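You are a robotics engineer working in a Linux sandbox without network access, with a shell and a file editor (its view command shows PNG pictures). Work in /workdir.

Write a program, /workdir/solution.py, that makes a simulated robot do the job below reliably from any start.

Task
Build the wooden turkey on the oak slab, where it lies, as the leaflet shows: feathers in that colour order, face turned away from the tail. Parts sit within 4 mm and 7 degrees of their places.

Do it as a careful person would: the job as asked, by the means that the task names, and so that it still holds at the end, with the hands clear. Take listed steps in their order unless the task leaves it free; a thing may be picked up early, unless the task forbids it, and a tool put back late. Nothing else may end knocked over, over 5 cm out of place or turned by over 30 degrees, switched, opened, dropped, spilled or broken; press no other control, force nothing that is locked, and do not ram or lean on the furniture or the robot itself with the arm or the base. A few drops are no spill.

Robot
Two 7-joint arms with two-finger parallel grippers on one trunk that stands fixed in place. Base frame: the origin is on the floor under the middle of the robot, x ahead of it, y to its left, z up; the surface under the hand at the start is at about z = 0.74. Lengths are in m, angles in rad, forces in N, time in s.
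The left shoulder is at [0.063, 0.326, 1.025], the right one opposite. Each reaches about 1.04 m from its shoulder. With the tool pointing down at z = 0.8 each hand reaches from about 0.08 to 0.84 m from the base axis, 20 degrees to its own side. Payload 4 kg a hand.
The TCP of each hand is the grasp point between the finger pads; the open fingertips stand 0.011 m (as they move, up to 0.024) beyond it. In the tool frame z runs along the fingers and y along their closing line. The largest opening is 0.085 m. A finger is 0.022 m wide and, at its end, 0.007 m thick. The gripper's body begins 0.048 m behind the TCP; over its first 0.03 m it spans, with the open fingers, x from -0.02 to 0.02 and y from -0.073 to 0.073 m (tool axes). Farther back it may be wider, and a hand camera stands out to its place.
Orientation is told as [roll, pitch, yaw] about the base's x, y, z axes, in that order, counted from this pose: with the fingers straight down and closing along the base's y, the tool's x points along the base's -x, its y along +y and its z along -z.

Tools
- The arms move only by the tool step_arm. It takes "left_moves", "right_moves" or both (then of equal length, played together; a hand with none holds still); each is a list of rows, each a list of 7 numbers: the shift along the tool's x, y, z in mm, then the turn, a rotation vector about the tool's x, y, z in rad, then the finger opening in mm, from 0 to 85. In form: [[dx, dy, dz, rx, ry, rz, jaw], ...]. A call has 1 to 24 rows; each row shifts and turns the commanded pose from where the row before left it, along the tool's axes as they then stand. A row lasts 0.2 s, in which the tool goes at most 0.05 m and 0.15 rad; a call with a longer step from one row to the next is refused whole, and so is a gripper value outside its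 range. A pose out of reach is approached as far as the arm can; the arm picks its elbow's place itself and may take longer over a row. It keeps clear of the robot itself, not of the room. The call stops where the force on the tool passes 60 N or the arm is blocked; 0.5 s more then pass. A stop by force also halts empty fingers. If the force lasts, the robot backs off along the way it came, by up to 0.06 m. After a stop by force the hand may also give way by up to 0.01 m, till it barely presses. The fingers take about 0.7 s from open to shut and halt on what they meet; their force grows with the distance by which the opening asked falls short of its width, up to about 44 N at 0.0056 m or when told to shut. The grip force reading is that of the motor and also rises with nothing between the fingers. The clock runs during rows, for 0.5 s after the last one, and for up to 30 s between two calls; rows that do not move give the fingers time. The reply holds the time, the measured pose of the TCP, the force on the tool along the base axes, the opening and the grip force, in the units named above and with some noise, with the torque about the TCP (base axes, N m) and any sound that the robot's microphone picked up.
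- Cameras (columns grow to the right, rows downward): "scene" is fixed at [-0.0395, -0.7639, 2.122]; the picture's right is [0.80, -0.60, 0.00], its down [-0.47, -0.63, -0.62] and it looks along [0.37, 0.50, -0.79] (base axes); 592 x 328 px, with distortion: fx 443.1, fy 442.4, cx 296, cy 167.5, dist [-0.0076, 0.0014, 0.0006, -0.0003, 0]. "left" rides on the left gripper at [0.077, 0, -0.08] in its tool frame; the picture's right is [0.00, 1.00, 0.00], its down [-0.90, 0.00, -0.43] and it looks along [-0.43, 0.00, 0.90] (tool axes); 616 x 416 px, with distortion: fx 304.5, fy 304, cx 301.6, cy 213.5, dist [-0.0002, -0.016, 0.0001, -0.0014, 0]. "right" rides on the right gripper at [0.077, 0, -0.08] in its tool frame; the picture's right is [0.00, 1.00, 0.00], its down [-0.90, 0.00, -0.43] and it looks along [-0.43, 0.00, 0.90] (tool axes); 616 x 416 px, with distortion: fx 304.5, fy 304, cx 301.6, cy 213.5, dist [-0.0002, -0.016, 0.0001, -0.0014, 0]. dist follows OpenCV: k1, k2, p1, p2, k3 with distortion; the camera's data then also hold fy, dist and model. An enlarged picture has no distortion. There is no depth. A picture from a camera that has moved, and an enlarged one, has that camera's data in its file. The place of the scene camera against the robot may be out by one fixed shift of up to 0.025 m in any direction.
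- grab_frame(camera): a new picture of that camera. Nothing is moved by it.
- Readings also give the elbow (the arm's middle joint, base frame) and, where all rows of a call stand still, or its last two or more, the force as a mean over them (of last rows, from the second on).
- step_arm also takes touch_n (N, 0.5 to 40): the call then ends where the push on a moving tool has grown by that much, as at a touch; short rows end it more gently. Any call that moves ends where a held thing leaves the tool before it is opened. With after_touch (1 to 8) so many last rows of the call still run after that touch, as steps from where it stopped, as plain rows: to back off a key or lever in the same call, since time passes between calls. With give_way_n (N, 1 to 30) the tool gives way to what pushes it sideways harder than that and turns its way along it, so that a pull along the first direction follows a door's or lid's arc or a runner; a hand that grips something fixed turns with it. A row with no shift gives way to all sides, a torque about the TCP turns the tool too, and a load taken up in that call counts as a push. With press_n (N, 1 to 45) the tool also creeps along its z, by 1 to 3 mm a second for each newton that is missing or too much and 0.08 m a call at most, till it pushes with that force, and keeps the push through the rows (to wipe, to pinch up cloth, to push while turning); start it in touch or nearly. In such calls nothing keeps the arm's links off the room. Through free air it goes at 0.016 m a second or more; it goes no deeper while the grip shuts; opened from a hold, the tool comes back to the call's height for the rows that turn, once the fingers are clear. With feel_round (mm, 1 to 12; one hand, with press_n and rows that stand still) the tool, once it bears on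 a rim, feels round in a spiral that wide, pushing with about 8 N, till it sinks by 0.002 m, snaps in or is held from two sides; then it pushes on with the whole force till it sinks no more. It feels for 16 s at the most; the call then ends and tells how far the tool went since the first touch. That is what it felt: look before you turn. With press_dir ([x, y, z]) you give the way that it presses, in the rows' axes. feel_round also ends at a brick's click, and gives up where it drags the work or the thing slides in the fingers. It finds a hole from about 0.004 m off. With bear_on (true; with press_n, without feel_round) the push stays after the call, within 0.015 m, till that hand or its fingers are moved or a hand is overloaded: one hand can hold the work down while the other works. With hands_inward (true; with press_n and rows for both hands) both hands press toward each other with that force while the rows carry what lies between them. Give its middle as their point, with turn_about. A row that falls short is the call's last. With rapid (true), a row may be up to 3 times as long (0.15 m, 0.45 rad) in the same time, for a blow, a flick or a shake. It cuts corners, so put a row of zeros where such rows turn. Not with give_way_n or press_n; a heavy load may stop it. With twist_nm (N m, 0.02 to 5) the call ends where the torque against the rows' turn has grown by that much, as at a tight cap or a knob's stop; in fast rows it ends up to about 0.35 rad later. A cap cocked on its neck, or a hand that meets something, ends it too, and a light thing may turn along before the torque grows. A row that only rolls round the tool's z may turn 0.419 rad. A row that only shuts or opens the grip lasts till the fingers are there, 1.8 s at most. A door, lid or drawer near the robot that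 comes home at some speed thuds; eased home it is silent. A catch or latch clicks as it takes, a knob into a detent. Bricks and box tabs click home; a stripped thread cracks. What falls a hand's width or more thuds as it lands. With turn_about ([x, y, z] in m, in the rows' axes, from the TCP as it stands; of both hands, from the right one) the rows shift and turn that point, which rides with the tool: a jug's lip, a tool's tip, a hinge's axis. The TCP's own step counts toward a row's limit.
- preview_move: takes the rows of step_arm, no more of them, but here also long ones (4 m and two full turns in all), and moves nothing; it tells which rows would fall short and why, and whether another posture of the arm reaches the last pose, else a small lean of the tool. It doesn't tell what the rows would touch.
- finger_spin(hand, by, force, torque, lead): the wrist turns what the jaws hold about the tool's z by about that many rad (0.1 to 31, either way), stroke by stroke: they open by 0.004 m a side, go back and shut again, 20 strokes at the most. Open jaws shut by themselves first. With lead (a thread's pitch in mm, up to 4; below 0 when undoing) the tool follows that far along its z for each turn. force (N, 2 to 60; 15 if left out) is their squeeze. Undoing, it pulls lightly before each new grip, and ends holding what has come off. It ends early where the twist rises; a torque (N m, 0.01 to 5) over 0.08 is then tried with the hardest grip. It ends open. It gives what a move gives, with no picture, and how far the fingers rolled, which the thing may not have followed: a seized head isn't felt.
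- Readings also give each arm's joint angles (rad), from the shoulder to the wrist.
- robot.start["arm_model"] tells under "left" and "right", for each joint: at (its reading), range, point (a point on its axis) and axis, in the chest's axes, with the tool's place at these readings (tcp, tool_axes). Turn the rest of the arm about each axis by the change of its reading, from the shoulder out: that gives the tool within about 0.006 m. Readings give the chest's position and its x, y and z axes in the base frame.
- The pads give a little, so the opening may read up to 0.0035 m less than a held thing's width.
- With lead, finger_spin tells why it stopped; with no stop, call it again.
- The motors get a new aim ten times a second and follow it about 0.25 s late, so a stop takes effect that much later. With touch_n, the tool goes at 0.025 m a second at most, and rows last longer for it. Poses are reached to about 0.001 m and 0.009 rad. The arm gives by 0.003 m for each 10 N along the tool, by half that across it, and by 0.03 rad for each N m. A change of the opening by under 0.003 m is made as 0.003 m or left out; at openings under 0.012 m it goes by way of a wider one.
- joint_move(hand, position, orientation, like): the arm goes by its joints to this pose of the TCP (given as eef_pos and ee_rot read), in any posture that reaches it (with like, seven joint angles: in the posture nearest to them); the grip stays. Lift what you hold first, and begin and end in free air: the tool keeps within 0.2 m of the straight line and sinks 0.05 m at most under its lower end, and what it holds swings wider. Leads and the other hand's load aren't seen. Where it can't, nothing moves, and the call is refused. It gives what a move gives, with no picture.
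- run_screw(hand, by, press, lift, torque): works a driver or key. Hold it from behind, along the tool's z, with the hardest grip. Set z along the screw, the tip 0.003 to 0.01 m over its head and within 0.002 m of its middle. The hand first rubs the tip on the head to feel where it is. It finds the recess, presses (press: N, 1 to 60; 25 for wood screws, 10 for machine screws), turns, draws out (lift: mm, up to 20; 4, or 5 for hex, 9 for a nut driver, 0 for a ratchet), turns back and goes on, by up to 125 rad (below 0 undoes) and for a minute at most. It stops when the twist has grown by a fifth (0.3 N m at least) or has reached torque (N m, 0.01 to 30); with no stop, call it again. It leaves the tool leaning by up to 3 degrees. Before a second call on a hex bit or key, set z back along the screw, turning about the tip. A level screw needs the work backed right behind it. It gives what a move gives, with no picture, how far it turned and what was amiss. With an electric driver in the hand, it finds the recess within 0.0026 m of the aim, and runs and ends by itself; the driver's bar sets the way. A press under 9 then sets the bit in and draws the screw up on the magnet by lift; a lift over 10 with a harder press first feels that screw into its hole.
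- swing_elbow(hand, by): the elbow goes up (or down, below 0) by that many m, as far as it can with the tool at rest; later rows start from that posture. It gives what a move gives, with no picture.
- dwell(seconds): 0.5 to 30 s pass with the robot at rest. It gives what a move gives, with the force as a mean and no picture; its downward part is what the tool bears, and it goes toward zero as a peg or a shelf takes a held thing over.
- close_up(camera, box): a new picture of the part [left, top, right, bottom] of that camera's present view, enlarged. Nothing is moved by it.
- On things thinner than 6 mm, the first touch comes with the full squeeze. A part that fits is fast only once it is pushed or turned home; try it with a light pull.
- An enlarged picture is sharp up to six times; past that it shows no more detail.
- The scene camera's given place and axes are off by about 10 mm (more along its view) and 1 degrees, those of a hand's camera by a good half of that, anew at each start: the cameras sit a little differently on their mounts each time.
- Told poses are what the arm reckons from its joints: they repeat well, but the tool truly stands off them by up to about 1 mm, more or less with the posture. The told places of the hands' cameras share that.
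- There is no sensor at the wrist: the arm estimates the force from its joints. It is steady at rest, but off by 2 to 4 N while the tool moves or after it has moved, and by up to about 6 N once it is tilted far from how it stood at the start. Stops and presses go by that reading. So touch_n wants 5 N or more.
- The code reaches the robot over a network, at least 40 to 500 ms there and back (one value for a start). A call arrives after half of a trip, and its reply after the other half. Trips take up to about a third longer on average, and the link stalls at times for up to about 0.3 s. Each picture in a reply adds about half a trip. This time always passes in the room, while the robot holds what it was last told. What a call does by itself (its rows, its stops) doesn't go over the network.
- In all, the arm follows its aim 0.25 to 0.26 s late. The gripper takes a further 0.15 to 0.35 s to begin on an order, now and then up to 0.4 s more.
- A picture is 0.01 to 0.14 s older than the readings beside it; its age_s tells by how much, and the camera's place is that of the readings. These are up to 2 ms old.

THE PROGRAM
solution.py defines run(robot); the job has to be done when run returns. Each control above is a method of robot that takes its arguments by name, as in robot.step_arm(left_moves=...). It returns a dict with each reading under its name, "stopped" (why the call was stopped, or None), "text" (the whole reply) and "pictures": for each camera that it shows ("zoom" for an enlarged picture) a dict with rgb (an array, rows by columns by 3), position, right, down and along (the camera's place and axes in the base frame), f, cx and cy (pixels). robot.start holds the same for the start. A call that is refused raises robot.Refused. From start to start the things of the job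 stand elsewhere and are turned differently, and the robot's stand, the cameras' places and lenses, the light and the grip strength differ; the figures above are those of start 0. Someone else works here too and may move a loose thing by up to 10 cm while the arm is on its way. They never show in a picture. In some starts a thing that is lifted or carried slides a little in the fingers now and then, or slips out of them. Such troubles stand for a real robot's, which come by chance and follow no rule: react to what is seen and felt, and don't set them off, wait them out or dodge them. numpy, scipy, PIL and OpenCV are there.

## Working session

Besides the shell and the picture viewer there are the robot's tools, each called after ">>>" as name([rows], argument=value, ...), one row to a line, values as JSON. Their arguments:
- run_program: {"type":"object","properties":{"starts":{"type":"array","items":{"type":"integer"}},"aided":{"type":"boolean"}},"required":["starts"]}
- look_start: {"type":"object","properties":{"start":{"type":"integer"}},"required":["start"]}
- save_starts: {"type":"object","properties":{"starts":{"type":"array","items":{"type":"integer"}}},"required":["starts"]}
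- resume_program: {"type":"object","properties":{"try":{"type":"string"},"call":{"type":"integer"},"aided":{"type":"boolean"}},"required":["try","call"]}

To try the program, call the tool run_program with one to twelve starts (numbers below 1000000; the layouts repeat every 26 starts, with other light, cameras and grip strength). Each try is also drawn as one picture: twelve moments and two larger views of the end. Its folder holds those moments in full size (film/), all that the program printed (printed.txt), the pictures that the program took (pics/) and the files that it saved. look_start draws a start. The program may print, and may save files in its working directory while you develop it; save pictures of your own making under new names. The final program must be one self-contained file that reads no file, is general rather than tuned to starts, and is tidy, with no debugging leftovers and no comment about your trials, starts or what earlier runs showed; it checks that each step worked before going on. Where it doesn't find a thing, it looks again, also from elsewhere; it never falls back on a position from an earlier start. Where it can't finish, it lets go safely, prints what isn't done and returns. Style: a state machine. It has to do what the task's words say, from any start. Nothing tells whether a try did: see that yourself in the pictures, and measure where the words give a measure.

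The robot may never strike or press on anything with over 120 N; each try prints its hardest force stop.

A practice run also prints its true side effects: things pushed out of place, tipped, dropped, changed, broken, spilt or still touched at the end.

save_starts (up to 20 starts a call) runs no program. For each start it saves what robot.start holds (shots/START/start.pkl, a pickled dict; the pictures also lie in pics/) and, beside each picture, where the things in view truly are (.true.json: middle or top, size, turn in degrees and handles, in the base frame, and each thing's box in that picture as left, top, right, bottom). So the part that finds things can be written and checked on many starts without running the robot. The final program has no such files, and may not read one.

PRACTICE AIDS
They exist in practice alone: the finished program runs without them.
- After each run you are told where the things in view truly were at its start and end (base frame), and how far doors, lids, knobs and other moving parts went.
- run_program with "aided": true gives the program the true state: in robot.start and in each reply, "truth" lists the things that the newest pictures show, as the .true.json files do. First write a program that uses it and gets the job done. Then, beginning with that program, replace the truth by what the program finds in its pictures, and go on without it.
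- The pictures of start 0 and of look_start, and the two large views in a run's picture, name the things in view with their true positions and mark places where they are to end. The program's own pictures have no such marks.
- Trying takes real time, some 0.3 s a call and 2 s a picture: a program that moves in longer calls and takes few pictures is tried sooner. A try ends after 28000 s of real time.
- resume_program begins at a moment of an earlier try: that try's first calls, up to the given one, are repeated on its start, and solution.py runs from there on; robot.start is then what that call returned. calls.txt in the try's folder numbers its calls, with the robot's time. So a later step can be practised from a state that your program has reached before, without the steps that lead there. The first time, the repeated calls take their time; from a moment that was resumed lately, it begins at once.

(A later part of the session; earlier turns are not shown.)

```bash
cd /workdir; cat src/60_rig.py src/70_find.py
```

```text
# ---------------------------------------------------------------- driving the robot


def floats(values):
    return [float(v) for v in values]


class Rig:
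    """Moves the arms and takes pictures, and keeps the world's record of the arms up to date."""

    def __init__(self, robot, world):
        self.robot, self.world = robot, world
        self.told = {}

    def note(self, reply, mover, stopped):
        self.told.pop(mover, None)
        for arm in self.world.arms:
            arm.read(reply)
        if stopped:
            mover.aim = mover.pose
        for arm in self.world.arms:
            if arm.load:
                part = arm.load
                part.pose = arm.pose @ arm.hold
                if arm.opening < min(0.5 * arm.grasp.width, 4):
                    arm.load, part.known = None, False
                    raise Trouble(f"the {part.name} slipped out of the {arm.side} hand")

    def rows(self, arm, poses, **options):
        """Plays one row for each pose. Returns why the arm stopped short, or None."""
        for first in range(0, len(poses), 24):
            rows = []
            for target in poses[first:first + 24]:
                step = log6(inv(arm.aim) @ target)
                rows.append(floats([*step[:3] / MM, *step[3:], arm.jaw]))
                arm.aim = target
            reply = self.robot.step_arm(**{f"{arm.side}_moves": rows}, **options)
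            stopped = reply["stopped"] or ("out of reach" if "short by" in reply["text"] else None)
            self.note(reply, arm, stopped)
            if stopped:
                return stopped
        return None

    def glide(self, arm, poses, speed=1.0, **options):
        """Moves the tool through the poses, at a share of the greatest speed."""
        path = [arm.aim, *poses]
        marks = np.cumsum([0] + [max(np.divide(gap(a, b), (0.045, 0.135))) / speed + 1e-9
                                 for a, b in zip(path, path[1:])])
        strides = np.ones(int(marks[-1]) + 2)
        strides[[0, -1]] = 0.5
        places = np.interp(np.cumsum(strides) / strides.sum() * marks[-1], marks, np.arange(len(path)))
        legs = np.minimum(places.astype(int), len(path) - 2)
        return self.rows(arm, [between(path[i], path[i + 1], place - i) for i, place in zip(legs, places)], **options)

    def move(self, arm, poses, speed=1.0):
        """A glide that has to go through."""
        stopped = self.glide(arm, poses, speed)
        if stopped:
            raise Trouble(f"the {arm.side} arm stopped: {stopped}")
        if gap(arm.aim, arm.pose)[0] > 2.2 * MM:
            arm.aim = arm.pose

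    def steer(self, arm, tool, speed=1.0):
        """Moves to a pose, aiming past it by as much as the joints now lag."""
        lag = log6(inv(arm.pose) @ arm.aim)
        lag /= max(1, np.linalg.norm(lag[:3]) / (3 * MM), np.linalg.norm(lag[3:]) / (1.5 * DEG))
        stopped = self.glide(arm, [tool @ exp6(lag)], speed)
        if stopped:
            raise Trouble(f"the {arm.side} arm stopped: {stopped}")

    def grip(self, arm, opening):
        opening = float(np.clip(opening, 0, 85))
        if opening != arm.jaw:
            arm.jaw = opening
            self.rows(arm, [arm.aim])

    def swing(self, arm, joints, tool, splits=2):
        """Goes to a posture by the joints, in halves if the robot will not do it at once."""
        try:
            reply = self.robot.joint_move(hand=arm.side, position=floats(tool[:3, 3]), like=floats(joints),
                                          orientation=floats(Rotation.from_matrix(tool[:3, :3] @ TOOL_DOWN)
                                                             .as_euler("xyz")))
        except self.robot.Refused as refusal:
            if not splits:
                raise Trouble(f"the {arm.side} arm refused a move: {refusal}") from refusal
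            middle = (arm.joints + joints) / 2
            self.swing(arm, middle, arm.chain.forward(middle[None])[0][0], splits - 1)
            return self.swing(arm, joints, tool, splits - 1)
        arm.aim = tool
        self.note(reply, arm, reply["stopped"])
        if reply["stopped"]:
            raise Trouble(f"the {arm.side} arm stopped: {reply['stopped']}")

    def go_along(self, arm, stops, tool):
        """Follows a route with rows where these keep the planned postures, else by the joints."""
        joints = np.vstack([np.linspace(a, b, int(np.abs(b - a).max() / 0.1) + 2)[1:]
                            for a, b in zip([arm.joints, *stops], stops)])
        bends = np.r_[arm.joints[5], joints[:, 5]]
        if abs(arm.joints[2]) < 0.7 and arm.joints[1] > -0.3 and (bends.min() > 0.3 or bends.max() < -0.3):
            tools = arm.chain.forward(np.vstack([arm.joints, joints]))[0]
            slips = [(true - reckoned)[:3, 3] for true, reckoned in ((arm.aim, tools[0]), (tool, tools[-1]))]
            tools[:, :3, 3] += np.linspace(*slips, len(tools))
            stopped = self.glide(arm, [*tools[1:-1], tool])
            if stopped and stopped != "out of reach":
                raise Trouble(f"the {arm.side} arm stopped: {stopped}")
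            return
        for stop in stops[:-1]:
            self.swing(arm, stop, arm.chain.forward(stop[None])[0][0])
        self.swing(arm, stops[-1], tool)

    def travel(self, arm, joints, tool):
        """Goes to a pose in the given posture, round whatever is in the way."""
        if gap(arm.pose, tool)[0] < 0.5 * MM and np.abs(arm.joints - joints).max() < 0.01:
            return
        stops = self.world.route(arm, joints, tool)
        if stops is None:
            self.park(arm.other)
            stops = self.world.route(arm, joints, tool)
        if stops is None:
            raise Trouble(f"no free way for the {arm.side} arm")
        self.go_along(arm, stops, tool)
        spare = np.minimum(arm.joints - arm.chain.limits[:, 0], arm.chain.limits[:, 1] - arm.joints)
        if gap(arm.pose, tool)[0] > 5 * MM or np.abs(arm.joints - joints).max() > 0.6 or spare.min() < 0.08:
            stops = self.world.route(arm, joints, tool) or [joints]
            for stop in stops[:-1]:
                self.swing(arm, stop, arm.chain.forward(stop[None])[0][0])
            self.swing(arm, joints, tool)

    def park(self, arm, insist=True):
        """Takes an arm out of the way, to its own side."""
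        tools = np.array([pose(TOOL_DOWN, (0.4, arm.sign * y, 1.03)) @ spin(EZ, roll)
                          for y in (0.42, 0.55) for roll in range(0, 360, 30)])
        joints, cost = arm.chain.follow(tools[:, None], arm.joints)
        for i in np.argsort(cost)[:3]:
            stops = self.world.route(arm, joints[i, 0], tools[i])
            if stops is not None:
                return self.go_along(arm, stops, tools[i]) if stops else None
        if not insist:
            raise Trouble("the arms cannot get out of each other's way")
        self.park(arm.other, False)
        return self.park(arm, False)

    def keep_side(self, arm, point, distance):
        """Parks an arm unless its hand is that far to its own side of a point."""
        if (arm.pose[1, 3] - point[1]) * arm.sign < distance and arm.pose[1, 3] * arm.sign < 0.4:
            self.park(arm)

    def make_room(self, way):
        """Parks the other arm if it stands in the way."""
        arm = way.arm
        self.keep_side(arm.other, way.path[1, :3, 3], -0.02)
        if self.world.room(arm, way.joints, arm.other.things(), way.path, way.opening).min() < 15 * MM:
            self.park(arm.other)

    def view(self, arm, picture):
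        told = self.told.setdefault(arm, Frame(camera_pose(picture), doubt(1, 0.1)))
        return View(picture, told, arm.mount, [Thing(hand(arm.opening).jaws, arm.pose), *arm.other.things()], arm.blue)

    def snap(self, arm):
        return self.view(arm, self.robot.grab_frame(camera=arm.side)["pictures"][arm.side])

    def zoom(self, arm, target, radius):
        """An enlarged picture of the ball round a point."""
        lens, size = arm.picture, np.array(arm.picture["rgb"].shape[1::-1])
        seen = apply(inv(arm.camera), target)
        half = size / size[1] * np.clip(radius * lens["f"] / np.linalg.norm(seen), size[1] / 12, size[1] / 2)
        middle = np.clip(seen[:2] / max(seen[2], 0.01) * lens["f"] + (lens["cx"], lens["cy"]), half, size - half)
        window = [int(v) for v in np.r_[middle - half, middle + half]]
        return self.view(arm, self.robot.close_up(camera=arm.side, box=window)["pictures"]["zoom"])

    def take_viewpoint(self, arm, groups, prefer, **options):
        """Brings an arm's camera to the best viewpoint that it can get to; False if there is none."""
        for _, (tool, joints, _) in zip(range(5), self.world.viewpoints(arm, groups, prefer, **options)):
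            if self.world.route(arm, joints, tool) is not None:
                self.travel(arm, joints, tool)
                return True
        return False


# ---------------------------------------------------------------- finding things

BOARD_CELL = 8 * MM
PATCH_PIXEL = 1.25 * MM
EDGE_BINS = 8
PART_SPREAD = (0.17, 0.2, 0.5)


def likeness(colours, wanted, spread=(0.13, 0.15, 0.55)):
    return np.exp(-0.5 * (((colours - wanted) / spread) ** 2).sum(-1))


def find_board(views):
    """The board's rough pose from where the table looks blue, or None."""
    level = TABLE_TOP + BOARD_THICKNESS
    xs, ys = np.arange(-0.3, 1.5, BOARD_CELL), np.arange(-0.9, 0.9, BOARD_CELL)
    cells = np.stack(np.meshgrid(xs, ys, [level]), -1).reshape(-1, 3)
    near = (np.abs(cells[:, :2] - (0.6, 0)) < (0.35, 0.8)).all(1)
    votes = np.zeros(len(cells))
    for view in views:
        seen = np.nonzero(near)[0]
        seen = seen[view.shows(cells[seen], ())]
        if len(seen) > 300:
            colours = view.colours_at(cells[seen])
            warmth = colours[:, :2].sum(1)
            table = np.median(colours[warmth > np.percentile(warmth, 55)], axis=0)
            votes[seen] += likeness(colours, table - TABLE_COLOUR) - likeness(colours, table)
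    votes = np.clip(votes, -1, 1).reshape(len(ys), len(xs)).astype(np.float32)
    reach = np.arange(-56, 57) * BOARD_CELL
    grid = np.stack(np.meshgrid(reach, reach, [-1 * MM]), -1).reshape(-1, 3)
    best = (0.0, None)
    for yaw in range(0, 360, 3):
        points = apply(spin(EZ, -yaw), grid)
        off = BOARD.solids[0].heights(points).max(1)
        wood = distance(points + 5 * MM * EZ, [Thing(BOARD, np.eye(4)), Thing(SLAB, np.eye(4))], 2 * MM) < 0
        pattern = np.where((off < 0) & ~wood, 1.0, -1.0 * (off < 40 * MM)).reshape(len(reach), -1)
        score = cv2.filter2D(votes, -1, (pattern / np.abs(pattern).sum()).astype(np.float32))
        row, column = np.unravel_index(score.argmax(), score.shape)
        if score[row, column] > best[0]:
            best = (score[row, column], pose(at=(xs[column], ys[row], level)) @ spin(EZ, yaw))
    return best[1] if best[0] > 0.25 else None



def gradients(image):
    return [cv2.Sobel(image, -1, *order, scale=1 / 8) for order in ((1, 0), (0, 1))]


def hue(colour):
    """The angle of a colour round the white of paper."""
    return np.arctan2(colour[..., 1] - PAPER_COLOUR[1], colour[..., 0] - PAPER_COLOUR[0])


def name_feathers(colours):
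    """Shares the feathers' colour names out among seven measured colours."""
    named = hue(np.array([COLOURS[name] for name in FEATHER_COLOURS]))
    return [FEATHER_COLOURS[i] for i in linear_sum_assignment((hue(np.array(colours))[:, None] - named) ** 2)[1]]


def fits_colour(views, part, others):
    """False if the pictures show another colour than the part's where it is thought to be."""
    tints = [view.tint(apply(part.pose, part.shape.core), others) for view in views]
    tints = [tint for tint in tints if tint is not None]
    if not tints:
        return True
    tint = np.mean(tints, axis=0)
    if part.kind is FEATHER:
        if part.colour != min(FEATHER_COLOURS, key=lambda name: abs(hue(np.array(COLOURS[name])) - hue(tint))):
            return False
    return likeness(tint, COLOURS[part.colour], PART_SPREAD) > 0.01


class Evidence:
    """What a picture shows that the known things do not account for."""

    def __init__(self, view, world):
        self.view, self.world = view, world
        self.mask = view.explained(world.seen(), [Thing(LEAFLET_STAND, world.leaflet.pose)])

    def spots(self):
        """Places on the table, the board or the slab with unexplained edges over them."""
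        change = np.linalg.norm(np.dstack(gradients(self.view.image)), axis=2)
        edges = (change > 2.4 * EDGE_CONTRAST) & (cv2.dilate(self.mask, np.ones((5, 5))) == 0)
        xs, ys = np.arange(-300, 420, 4), np.arange(-660, 660, 4)
        cells = self.world.ground(apply(self.world.board.pose, grid(xs, ys, [0]) * MM))
        pixels = self.view.project(cells + 12 * MM * EZ).reshape(len(xs), len(ys), 2)
        density = sample(cv2.blur(edges.astype(np.float32), (5, 5)), pixels) * self.view.inside(pixels)
        density = cv2.GaussianBlur(density, (0, 0), 4)
        return cells[((density == cv2.dilate(density, np.ones((9, 9)))) & (density > 0.025)).ravel()]

    def layers(self, spot, radius, colour):
        """For a patch round a spot: how much it speaks for an edge in each direction, and for a colour.

        Also gives the map from points onto the patch.
        """
        view = self.view
        scale = apply(inv(view.camera), spot)[2] / view.focal[0] / PATCH_PIXEL
        size = 2 * int(radius / PATCH_PIXEL)
        origin = size / 2 - scale * view.project(spot)

        def cut(image, **border):
            return cv2.warpAffine(image, np.c_[scale * np.eye(2), origin], (size, size), **border)

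        image = cv2.GaussianBlur(view.image, (0, 0), 0.4 / scale) if scale < 0.8 else view.image
        dx, dy = gradients(cut(image, borderMode=cv2.BORDER_REPLICATE))
        unseen = cv2.dilate(cut(self.mask, borderValue=1), np.ones((3, 3))) > 0
        angles = np.arange(EDGE_BINS) * np.pi / EDGE_BINS
        change = np.array([np.linalg.norm(np.cos(a) * dy - np.sin(a) * dx, axis=2) for a in angles])
        most = change.max(0) + 1e-6
        edges = (change / most) ** 6 * most ** 3 / (most ** 3 + (1.6 * EDGE_CONTRAST) ** 3) * ~unseen
        edges = [cv2.blur(cv2.dilate(layer, np.ones((3, 3))), (3, 3)) for layer in edges]
        edges = [np.maximum(layer, 0.3 * unseen) - 0.15 - 0.6 * cv2.blur(layer, (17, 17)) for layer in edges]
        tinted = 0.3 * (likeness(cut(view.colours), COLOURS[colour], PART_SPREAD) - 0.4)
        return np.array([*edges, tinted], np.float32), lambda points: scale * view.project(points) + origin


def search(evidence, part, turns, spot, heights, reach=28 * MM):
    """Scores and rough poses, best first, of a part that lies near a spot in one of the turns."""
    shape = part.shape
    poses = turns @ pose(at=-shape.centre)
    poses = pose(at=spot - np.outer(apply(poses, shape.corners)[..., 2].min(1), EZ)) @ poses
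    steps = np.arange(-reach, reach + MM, 2 * PATCH_PIXEL)
    offsets = grid(steps, steps, np.array(heights) * MM)
    pictures = []
    for item in evidence:
        layers, onto = item.layers(spot, 3 * shape.radius + 2 * reach + 25 * MM, part.colour)
        moves = np.round((onto(spot + offsets) - onto(spot)) / 2).astype(int)
        windows = np.lib.stride_tricks.sliding_window_view(layers, 2 * np.ptp(moves, axis=0)[::-1] + 1, (1, 2))
        sights = (apply(inv(poses), item.view.camera[None, :3, 3])[:, 0] - shape.centre) @ SIGHTS.T
        pictures.append((windows[..., ::2, ::2], onto, moves.min(0), (moves - moves.min(0)).T, sights.argmax(1)))
    scores = np.zeros(len(poses))
    for i, where in enumerate(poses):
        total = 0
        for windows, onto, low, (column, row), sights in pictures:
            rows = shape.sketches[sights[i]]
            rim, ahead, inner = onto(apply(where, np.stack([rows[:, :3], rows[:, :3] + MM * rows[:, 3:6],
                                                            0.4 * shape.centre + 0.6 * rows[:, :3]])))
            bins = np.round(np.arctan2(*(ahead - rim).T[::-1]) / np.pi * EDGE_BINS).astype(int) % EDGE_BINS
            x, y = np.clip(np.round(np.r_[rim, inner]).astype(int) + 2 * low, 0, np.array(windows.shape[2:0:-1]) - 1).T
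            sums = windows[np.r_[bins, np.full(len(bins), EDGE_BINS)], y, x].sum(0)
            total = total + sums[row, column] / np.sqrt(len(rows))
        scores[i] = total.max() / len(pictures)
        where[:3, 3] += offsets[total.argmax()]
    order = np.argsort(-scores)
    return scores[order], poses[order]


def best_fit(views, shape, guesses, others, spread):
    """Fits a shape from each of the guesses. Gives the best fit's pose and the share of it that is borne out."""
    best = (-np.inf, guesses[0], 0.0)
    for guess in guesses:
        for view in views:
            view.told.pose = view.told.guess
        thing = Thing(shape, guess, spread)
        refine(views, [thing], others, (3, 2.2, 1.5, 1, 0.6))
        share, count = support(views, thing, others, 0.6)
        merit = (share - 0.45) * np.sqrt(count)
        buried = np.mean(distance(apply(thing.pose, shape.core), others, MM) < -MM)
        if merit > best[0] and count > 1.2 * len(shape.sketches[0]) and buried < 0.25:
            best = (merit, thing.pose, share)
    return best[1:]


def identify(views, world, part, spot):
    """The pose of a part that lies near a spot, and how well the pictures bear it out."""
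    evidence, others = [Evidence(view, world) for view in views], world.seen()
    spread = doubt(4, 10, pose(at=part.shape.centre))
    guesses = search(evidence, part, part.kind.resting, spot, range(-9, 20, 3))[1][:5]
    where, share = best_fit(views, part.shape, guesses, others, spread)
    if share < 0.8:
        guesses = search(evidence, part, part.kind.leaning, spot, range(-40, 25, 4))[1][:12]
        where, share = best_fit(views, part.shape, [where, *guesses], others, spread)
    return where, share
```

```bash
cd /workdir; cat src/80_machine.py
```

```text
# ---------------------------------------------------------------- the job

MOST_TROUBLES = 12
STRONG_LEAD, WEAK_LEAD = 3.0, 1.9
TRIAL_OFFSETS = np.array([(0, 0), (0, 0), (0.9, 0), (-0.9, 0), (0, 0.9), (0, -0.9)])
OVERVIEWS = [(70, -240), (-150, -200), (150, 0), (50, 250), (220, -300), (0, -480), (-150, 200), (220, 300), (0, 480)]


class State(Enum):
    SURVEY = auto()
    READ = auto()
    SORT = auto()
    CHOOSE = auto()
    LOCATE = auto()
    PICK = auto()
    DECIDE = auto()
    HAND_OVER = auto()
    CARRY = auto()
    AIM = auto()
    INSERT = auto()
    RELEASE = auto()
    INSPECT = auto()
    RECOVER = auto()
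    GIVE_UP = auto()
    DONE = auto()


def unlike(turns):
    """A preference for tool turns that, with the given ones, best reveal where the camera is mounted."""
    def prefer(tools, sights, share):
        every = np.concatenate([np.broadcast_to(turns, (len(tools),) + turns.shape), tools[:, None, :3, :3]], 1)
        off = every - every.mean(1, keepdims=True)
        spread_of_turns = np.einsum("nkij,nkil->njl", off, off) + 0.05 * np.eye(3)
        return 6 * np.trace(np.linalg.inv(spread_of_turns), axis1=1, axis2=2) + 6 * (1 - share)
    return prefer


def across(eyes, target):
    """A preference for lines of sight that cross those from the given eyes."""
    earlier = [unit(target - eye) for eye in eyes]
    known = sum((np.eye(3) - np.outer(way, way) for way in earlier), 0.02 * np.eye(3))

    def prefer(tools, sights, share):
        total = known + share[:, None, None] * (np.eye(3) - sights[:, :, None] * sights[:, None, :])
        blur = np.sqrt(np.trace(np.linalg.inv(total), axis1=1, axis2=2))
        return (7 * blur if earlier else 0) + 12 * (1 - share)
    return prefer


def along(way):
    """A preference for lines of sight near one direction."""
    return lambda tools, sights, share: 18 * (1 - sights @ unit(way)) + 10 * (1 - share)


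def patch(frame, x, y, z):
    """Nine points that span x by y mm at a height in a frame."""
    return apply(frame, grid((-x / 2, 0, x / 2), (-y / 2, 0, y / 2), [z]) * MM)


def hold_doubt(arm, mm, degrees):
    """How a held part may have slid: mostly in the plane of the pads and round the closing line."""
    rocks = 1.5 + arm.grasp.cost
    return doubt((mm, 1.5, mm), (min(rocks, degrees), degrees, min(rocks, degrees)), inv(arm.hold))


class Builder:
    """The state machine. Each state is a method that returns the next state."""

    def __init__(self, robot):
        self.robot, self.world = robot, World(robot.start)
        self.rig = Rig(robot, self.world)
        self.part = self.way = None
        self.troubles, self.misses = Counter(), 0

    def run(self):
        state = State.SURVEY
        while state is not State.DONE:
            try:
                state = getattr(self, state.name.lower())()
            except (Trouble, self.robot.Refused) as trouble:
                print(f"{state.name.lower()}: {trouble}")
                self.troubles[self.part] += 1
                if state is State.GIVE_UP:
                    return
                state = State.RECOVER if self.troubles[self.part] < MOST_TROUBLES else State.GIVE_UP

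    @property
    def holder(self):
        return next((arm for arm in self.world.arms if arm.load), None)

    def nearer(self, point):
        """The arms that hold nothing, the nearer to a point first."""
        arms = [arm for arm in self.world.arms if not arm.load]
        return sorted(arms, key=lambda arm: np.linalg.norm(arm.chain.shoulder - point))

    def look_at(self, points, prefer, **options):
        """Brings a free hand's camera to where it sees the points, and returns that arm."""
        for arm in self.nearer(points.mean(0)):
            self.rig.keep_side(arm.other, points.mean(0), 0.25)
            if self.rig.take_viewpoint(arm, [points], prefer, **options):
                return arm
        raise Trouble("no place to look from")

    def survey(self):
        """Finds the board and, from several views of it, how the hands' cameras sit."""
        world, rig = self.world, self.rig
        views = [rig.view(arm, arm.picture) for arm in world.arms]
        scene = self.robot.start["pictures"]["scene"]
        robot_itself = world.left.things() + world.right.things()
        where = find_board([*views, View(scene, Frame(camera_pose(scene)), Frame(np.eye(4)), robot_itself)])
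        world.board, world.slab = Thing(BOARD, where), Thing(SLAB, where)
        world.leaflet = Thing(LEAFLET, where @ LEAFLET_PLACE)
        for arm in world.right, world.left:
            turns = [arm.pose[:3, :3]]
            for _ in range(3):
                rig.take_viewpoint(arm, [patch(where, 130, 170, 33)], unlike(np.array(turns)), lowest=40)
                turns.append(arm.pose[:3, :3])
                views.append(rig.snap(arm))
            if arm is world.right:
                rig.park(arm)
        both = Thing(BOARD_AND_SLAB, where, doubt((15, 15, 2), (0.05, 0.05, 2)))
        refine(views, [both], blurs=(14, 10, 7, 5, 3.5, 2.5, 1.7, 1.2, 0.8, 0.5))
        if support(views, both, blur=0.8)[0] < 0.45:
            raise Trouble("the board is not where it seemed to be")
        world.board.put(both.pose)
        world.slab.put(both.pose)
        top = apply(both.pose, grid(np.arange(-95, 190, 15), np.arange(-370, 370, 15), [0.2]) * MM)
        for arm in world.arms:
            arm.mount.put(arm.mount.pose)
            tints = [view.tint(top, world.seen()) for view in views if view.mount is arm.mount]
            arm.blue = arm.blue + np.median([tint for tint in tints if tint is not None], axis=0)
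        return State.READ

    def read(self):
        """Reads the order of the feathers' colours off the leaflet."""
        world, leaflet = self.world, self.world.leaflet
        face = leaflet.pose @ spin(EY, -90)
        arm = self.look_at(patch(face, 200, 300, 15), along(-face[:3, 2]), ranges=(0.42, 0.5))
        view = self.rig.snap(arm)
        leaflet.put(world.board.pose @ LEAFLET_PLACE, doubt((20, 25, 5), (1, 2, 3), spin(EY, -30)))
        refine([view], [leaflet], blurs=(18, 13, 9, 6, 4, 2.5, 1.5, 1))
        if support([view], leaflet, blur=1)[0] < 0.5:
            raise Trouble("the leaflet is not clearly seen")
        view = self.rig.zoom(arm, apply(leaflet.pose, PRINTED_FEATHERS[3]), 90 * MM)
        refine([view], [leaflet], blurs=(4, 3, 2, 1, 0.6))
        dots = PRINTED_FEATHERS[:, None] + grid([0], range(-2, 3), range(-2, 3)) * MM
        trials = apply(leaflet.pose, dots + grid([0], range(-4, 5), range(-4, 5))[:, None, None] * MM)
        if not view.shows(trials.reshape(-1, 3), ()).all():
            raise Trouble("the leaflet's feathers are hidden")
        colours = view.colours_at(trials)
        tints = np.median(colours[colours[..., 2].mean((1, 2)).argmin()], axis=1)
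        world.parts = parts_in_order(world.slab, name_feathers(tints))
        return State.SORT

    def sort(self):
        """Takes the racks' contents for granted until each is picked, and tells the feathers by colour."""
        world, board = self.world, self.world.board.pose
        racked = [Thing(FEATHER.shape, board @ place) for place in FEATHER_RACK]
        arm = self.look_at(patch(board @ shift(5, 260), 120, 180, 80), along(board[:3, :3] @ (1, 0, -1.2)),
                           ranges=(0.3, 0.38), lowest=46)
        view = self.rig.snap(arm)
        tints = [view.tint(apply(feather.pose, FEATHER.shape.core), racked[:i] + racked[i + 1:])
                 for i, feather in enumerate(racked)]
        if any(tint is None for tint in tints):
            raise Trouble("a feather is hidden")
        places = [*zip(name_feathers(tints), FEATHER_RACK), ("tail", TAIL_RACK), *(("wing", r) for r in WING_RACK)]
        for colour, place in places:
            part = next(part for part in world.parts if part.colour == colour and not part.known)
            part.put(board @ place)
            part.known = True
        return State.CHOOSE

    def choose(self):
        if not all(part.known for part in self.world.parts):
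            return State.LOCATE
        self.part = next((part for part in self.world.parts if not part.seated), None)
        return State.PICK if self.part else State.INSPECT

    def locate(self):
        """Searches the table for the parts whose places are not known, first where they were last."""
        world = self.world
        missing = [part for part in world.parts if not part.known]
        places = [world.ground(part.centre[None])[0] for part in missing if part.pose[:3, 3].any()]
        places += [apply(world.board.pose, np.array([x, y, 0]) * MM) for x, y in OVERVIEWS]
        leads, tried = [], []

        def follow_up(least, count):
            for score, part, centre in sorted(leads, key=lambda lead: -lead[0]):
                taken = [other.centre for other in missing if other.known] + [at for p, at in tried if p is part]
                fresh = not part.known and all(np.linalg.norm(centre - at) > 35 * MM for at in taken)
                if score > least and fresh and count:
                    tried.append((part, centre))
                    self.examine(part, centre)
                    count -= 1
            return all(part.known for part in missing)

        for i, place in enumerate(places):
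            arm = self.look_at(patch(pose(at=place), 160, 200, 45), along(-EZ), ranges=(0.34, 0.44), lowest=46)
            evidence = Evidence(self.rig.snap(arm), world)
            for part, spot in product([part for part in missing if not part.known], evidence.spots()):
                scores, poses = search([evidence], part, part.kind.resting, spot, (0, 14))
                leads.append((scores[0], part, apply(poses[0], part.shape.centre)))
            if follow_up(STRONG_LEAD, len(missing) + 1) or (i % 3 == 2 and follow_up(WEAK_LEAD, 2)):
                return State.CHOOSE
        if follow_up(0, 6):
            return State.CHOOSE
        raise Trouble("not found: " + ", ".join(part.name for part in missing if not part.known))

    def examine(self, part, centre):
        """Looks closely at a place, from two or three sides, and notes the part if it is there."""
        world, views = self.world, []
        points = centre + 12 * MM * all_ways(20) + 6 * MM * EZ
        for _ in range(3):
            arm = self.look_at(points, across([view.camera[:3, 3] for view in views], centre), lowest=33)
            views.append(self.rig.zoom(arm, centre, part.shape.radius + 35 * MM))
            if len(views) > 1:
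                where, share = identify(views, world, part, world.ground(centre[None])[0])
                found = Part(part.name, part.kind, part.colour, part.host, np.eye(4))
                found.put(where)
                if share < 0.5 or not fits_colour(views, found, world.seen()):
                    return
                if share > (0.76 if len(views) == 2 else 0.62):
                    part.put(where)
                    part.known = True
                    return

    def pick(self):
        """Takes the next part, after a last look at it from just behind the grasp."""
        world, rig, part = self.world, self.rig, self.part
        holds = sorted([way for arm in world.arms for way in world.picks(arm, part)], key=lambda way: way.cost)
        way = self.way = world.plan(part, holds)[0]
        arm, planned = way.arm, part.pose
        rig.make_room(way)
        rig.grip(arm, way.opening)
        rig.travel(arm, way.joints[0], way.path[0])
        view = rig.zoom(arm, part.centre, part.shape.radius + 12 * MM)
        view.told.put(view.told.guess)
        part.put(planned, doubt(2, 1.5, pose(at=part.shape.centre)))
        refine([view], [part], world.seen(), (3, 2, 1.3, 0.8, 0.5))
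        if support([view], part, world.seen(), 0.6)[0] < 0.5 or not fits_colour([view], part, world.seen(part)):
            part.known = False
            raise Trouble(f"the {part.name} is not where it was")
        self.take(way, part.pose @ inv(planned) @ way.path[1])
        stopped = rig.glide(arm, [lift_of(part) @ arm.aim], 0.25)
        if stopped:
            raise Trouble(f"the {part.name} does not come free: {stopped}")
        return State.DECIDE

    def take(self, way, tool):
        """Goes in to a grasp and shuts the hand on the part."""
        rig, arm, part = self.rig, way.arm, self.part
        rig.move(arm, [tool @ shift(z=-40)], 0.5)
        if rig.glide(arm, [tool @ shift(z=-6)], 0.12, touch_n=12):
            self.world.mishaps[part, way.grasp] += 1
            raise Trouble(f"the fingers met something on the way to the {part.name}")
        rig.steer(arm, tool, 0.1)
        rig.grip(arm, 0)
        if not max(way.grasp.width - 6, 2.5) < arm.opening < way.grasp.width + 4:
            self.world.mishaps[part, way.grasp] += 1
            raise Trouble(f"the fingers shut to {arm.opening:.1f} mm on the {part.name}")
        arm.load, arm.grasp, arm.hold = part, way.grasp, inv(arm.pose) @ part.pose

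    def see_hold(self, arm, views, blurs=(4, 2.7, 1.8, 1.2, 0.8, 0.5)):
        """Fits the held part to the pictures; the first is taken as true to the arm that is to move."""
        part, others = arm.load, self.world.seen()
        views[0].told.put(views[0].told.guess)
        part.put(part.pose, hold_doubt(arm, 3, 6))
        refine(views, [part], others, blurs)
        where, share = part.pose, support(views, part, others, 0.6)[0]
        if share < 0.65:
            guesses = [arm.pose @ spin(axis, angle) @ arm.hold
                       for axis, angle in [(EY, a) for a in range(-45, 46, 9)] + [(EX, -20), (EX, 20)]]
            where, share = best_fit(views, part.shape, [where, *guesses], self.world.seen(part), hold_doubt(arm, 6, 10))
        part.pose = where if share > 0.45 else arm.pose @ arm.hold
        arm.hold = inv(arm.pose) @ part.pose
        return share > 0.45

    def decide(self):
        """Sees how the part sits in the hand, and chooses between seating it and handing it over."""
        arm, part = self.holder, self.part
        self.see_hold(arm, [self.rig.zoom(arm, part.centre, part.shape.radius + 12 * MM)])
        grasp = Grasp(inv(arm.hold), arm.grasp.width, arm.grasp.cost)
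        self.way = self.world.plan(part, [Way(arm, grasp, arm.pose[None], arm.joints[None], 0, 0)])[1]
        return State.HAND_OVER if isinstance(self.way, Meeting) else State.CARRY

    def hand_over(self):
        rig, part, give, take = self.rig, self.part, self.way.give, self.way.take
        giver, taker = give.arm, take.arm
        rig.make_room(give)
        rig.travel(giver, give.joints[0], give.path[0])
        rig.grip(taker, take.opening)
        rig.travel(taker, take.joints[0], take.path[0])
        views = [rig.zoom(arm, part.centre, part.shape.radius + 12 * MM) for arm in (taker, giver)]
        if not self.see_hold(giver, views):
            raise Trouble(f"the {part.name} is not clearly seen in the hand")
        tool = part.pose @ take.grasp.tool
        if gap(tool, take.path[1])[0] > 7 * MM or gap(tool, take.path[1])[1] > 7 * DEG:
            return State.DECIDE
        self.take(take, tool)
        giver.load = None
        rig.grip(giver, give.opening)
        rig.move(giver, [giver.aim @ shift(z=-STANDOFF)], 0.3)
        return State.DECIDE

    def carry(self):
        """Brings the part over its place, and the other hand's camera to where it sees the joint."""
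        rig, way, part = self.rig, self.way, self.part
        arm = way.arm
        rig.make_room(way)
        rig.travel(arm, way.joints[2], way.path[2])
        self.misses = 0
        entry = part.goal @ shift(z=part.kind.travel)
        skin = part.shape.skin
        groups = [apply(entry, np.c_[ring(5, 7, 12), np.ones(13)] * MM), apply(part.pose, skin[skin[:, 2] < 12 * MM]),
                  apply(part.pose, skin)]
        swept = [thing for joints, tool in zip(way.joints, way.path) for thing in arm.things(joints, tool, way.opening)]
        if not rig.take_viewpoint(arm.other, groups, across([arm.camera[:3, 3]], entry[:3, 3]), keep_clear=swept):
            raise Trouble(f"no place from which to watch the {part.name}")
        return State.AIM

    def see_joint(self, arm, blurs):
        """Fits the part and its host to both hands' pictures; gives the shares that these bear out."""
        part, host, others = self.part, self.part.host, self.world.seen()
        middle = (part.centre + 2 * apply(part.goal, part.kind.travel * MM * EZ)) / 3
        views = [self.rig.zoom(a, middle, 70 * MM) for a in (arm, arm.other)]
        views[0].told.put(views[0].told.guess)
        views[1].told.put(views[1].told.guess, doubt(2, 0.15))
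        host.put(host.pose, doubt(2, 0.1 if host is self.world.slab else 1))
        part.put(part.pose, hold_doubt(arm, 3, 5) if arm.load else doubt(2, 3))
        refine(views, [part, host], others, blurs)
        part.pose = part.kind.alike(part.pose, part.goal)
        if arm.load:
            arm.hold = inv(arm.pose) @ part.pose
        self.views = views
        return [support(views, thing, others, 0.5)[0] for thing in (part, host)]

    def tool_for(self, height, aside=(0, 0)):
        """The holder's pose that has the part's tip so many mm before its hole."""
        return self.part.goal @ shift(*aside, self.part.kind.travel + height) @ inv(self.holder.hold)

    def tip_error(self):
        """The part's tip in mm from the mouth of its hole, in the hole's axes."""
        return (inv(self.part.goal) @ self.part.pose)[:3, 3] / MM - self.part.kind.travel * EZ

    def aim(self):
        """Lines the part up with its hole, in steps, looking anew at each."""
        rig, arm, part = self.rig, self.holder, self.part
        for height in (9, 4, 4, 4):
            far = self.tip_error()[2] > 12
            shares = self.see_joint(arm, (4, 2.7, 1.8, 1.2, 0.8, 0.5, 0.3) if far else (1.5, 1, 0.6, 0.4, 0.25, 0.25))
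            if shares[0] < 0.5 and self.see_hold(arm, self.views):
                shares = self.see_joint(arm, (2, 1.3, 0.8, 0.5, 0.3))
            if min(shares) < 0.45:
                raise Trouble(f"the {part.name} and its place are not clearly seen")
            off, tilt = gap(self.tool_for(self.tip_error()[2]), arm.pose)
            if off > 12 * MM or tilt > 8 * DEG:
                rig.move(arm, [pose(at=part.goal[:3, 2] * max(APPROACH - self.tip_error()[2], 0) * MM) @ arm.aim])
                return State.DECIDE
            if self.tip_error()[2] < 6 and np.hypot(*self.tip_error()[:2]) < 1.5 and tilt < 1.5 * DEG:
                break
            rig.steer(arm, self.tool_for(max(height, self.tip_error()[2] - 4)), 0.3)
            rig.steer(arm, self.tool_for(height), 0.15)
        return State.INSERT

    def push(self, arm, mm, speed, **options):
        """Moves the held part along the line of its hole."""
        return self.rig.glide(arm, [pose(at=-self.part.goal[:3, 2] * mm * MM) @ arm.aim], speed, **options)

    def insert(self):
        """Tries the hole with a short push; if the tip goes in, pushes the part home and looks."""
        rig, arm, part = self.rig, self.holder, self.part
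        aside = TRIAL_OFFSETS[self.misses]
        for height in (2.6, 1.8, 1.3, 1.0, 0.8):
            rig.steer(arm, self.tool_for(height, aside), 0.05)
            if height < 2 and np.hypot(*(self.tip_error()[:2] - aside)) < 0.3:
                break
        free, axis = arm.force, part.goal[:3, 2]
        self.push(arm, self.tip_error()[2] + 4.5, 0.03)
        if (arm.force - free) @ axis < 6 or self.tip_error()[2] < -3:
            self.push(arm, self.tip_error()[2] + part.kind.travel - 2, 0.06, touch_n=12)
            for _ in range(3):
                self.push(arm, np.clip(self.tip_error()[2] + part.kind.travel + 1.2, 1, 4), 0.03)
                self.see_joint(arm, (2, 1.3, 0.8, 0.5, 0.3))
                if self.tip_error()[2] + part.kind.travel < 1.0 and part.misfit()[1] < 5 * DEG:
                    return State.RELEASE
                if (arm.force - free) @ axis > 22:
                    break
        self.misses += 1
        self.push(arm, self.tip_error()[2] - 5, 0.1)
        if self.misses == len(TRIAL_OFFSETS):
            raise Trouble(f"the {part.name} does not go in")
        return State.AIM

    def release(self):
        """Lets go, backs off and checks that the part stays in its place."""
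        rig, arm, part = self.rig, self.holder, self.part
        arm.load = None
        rig.grip(arm, self.way.opening)
        rig.move(arm, [arm.aim @ shift(z=-STANDOFF)], 0.25)
        part.known = self.see_joint(arm, (2.5, 1.7, 1.1, 0.7, 0.4, 0.3))[0] > 0.45
        off, tilt = part.misfit()
        part.seated = part.known and off < 3 * MM and tilt < 5 * DEG
        if not part.seated:
            raise Trouble(f"the {part.name} is not in its place")
        return State.CHOOSE

    def inspect(self):
        return State.DONE

    def recover(self):
        return State.DONE

    def give_up(self):
        return State.DONE


def run(robot):
    Builder(robot).run()
```

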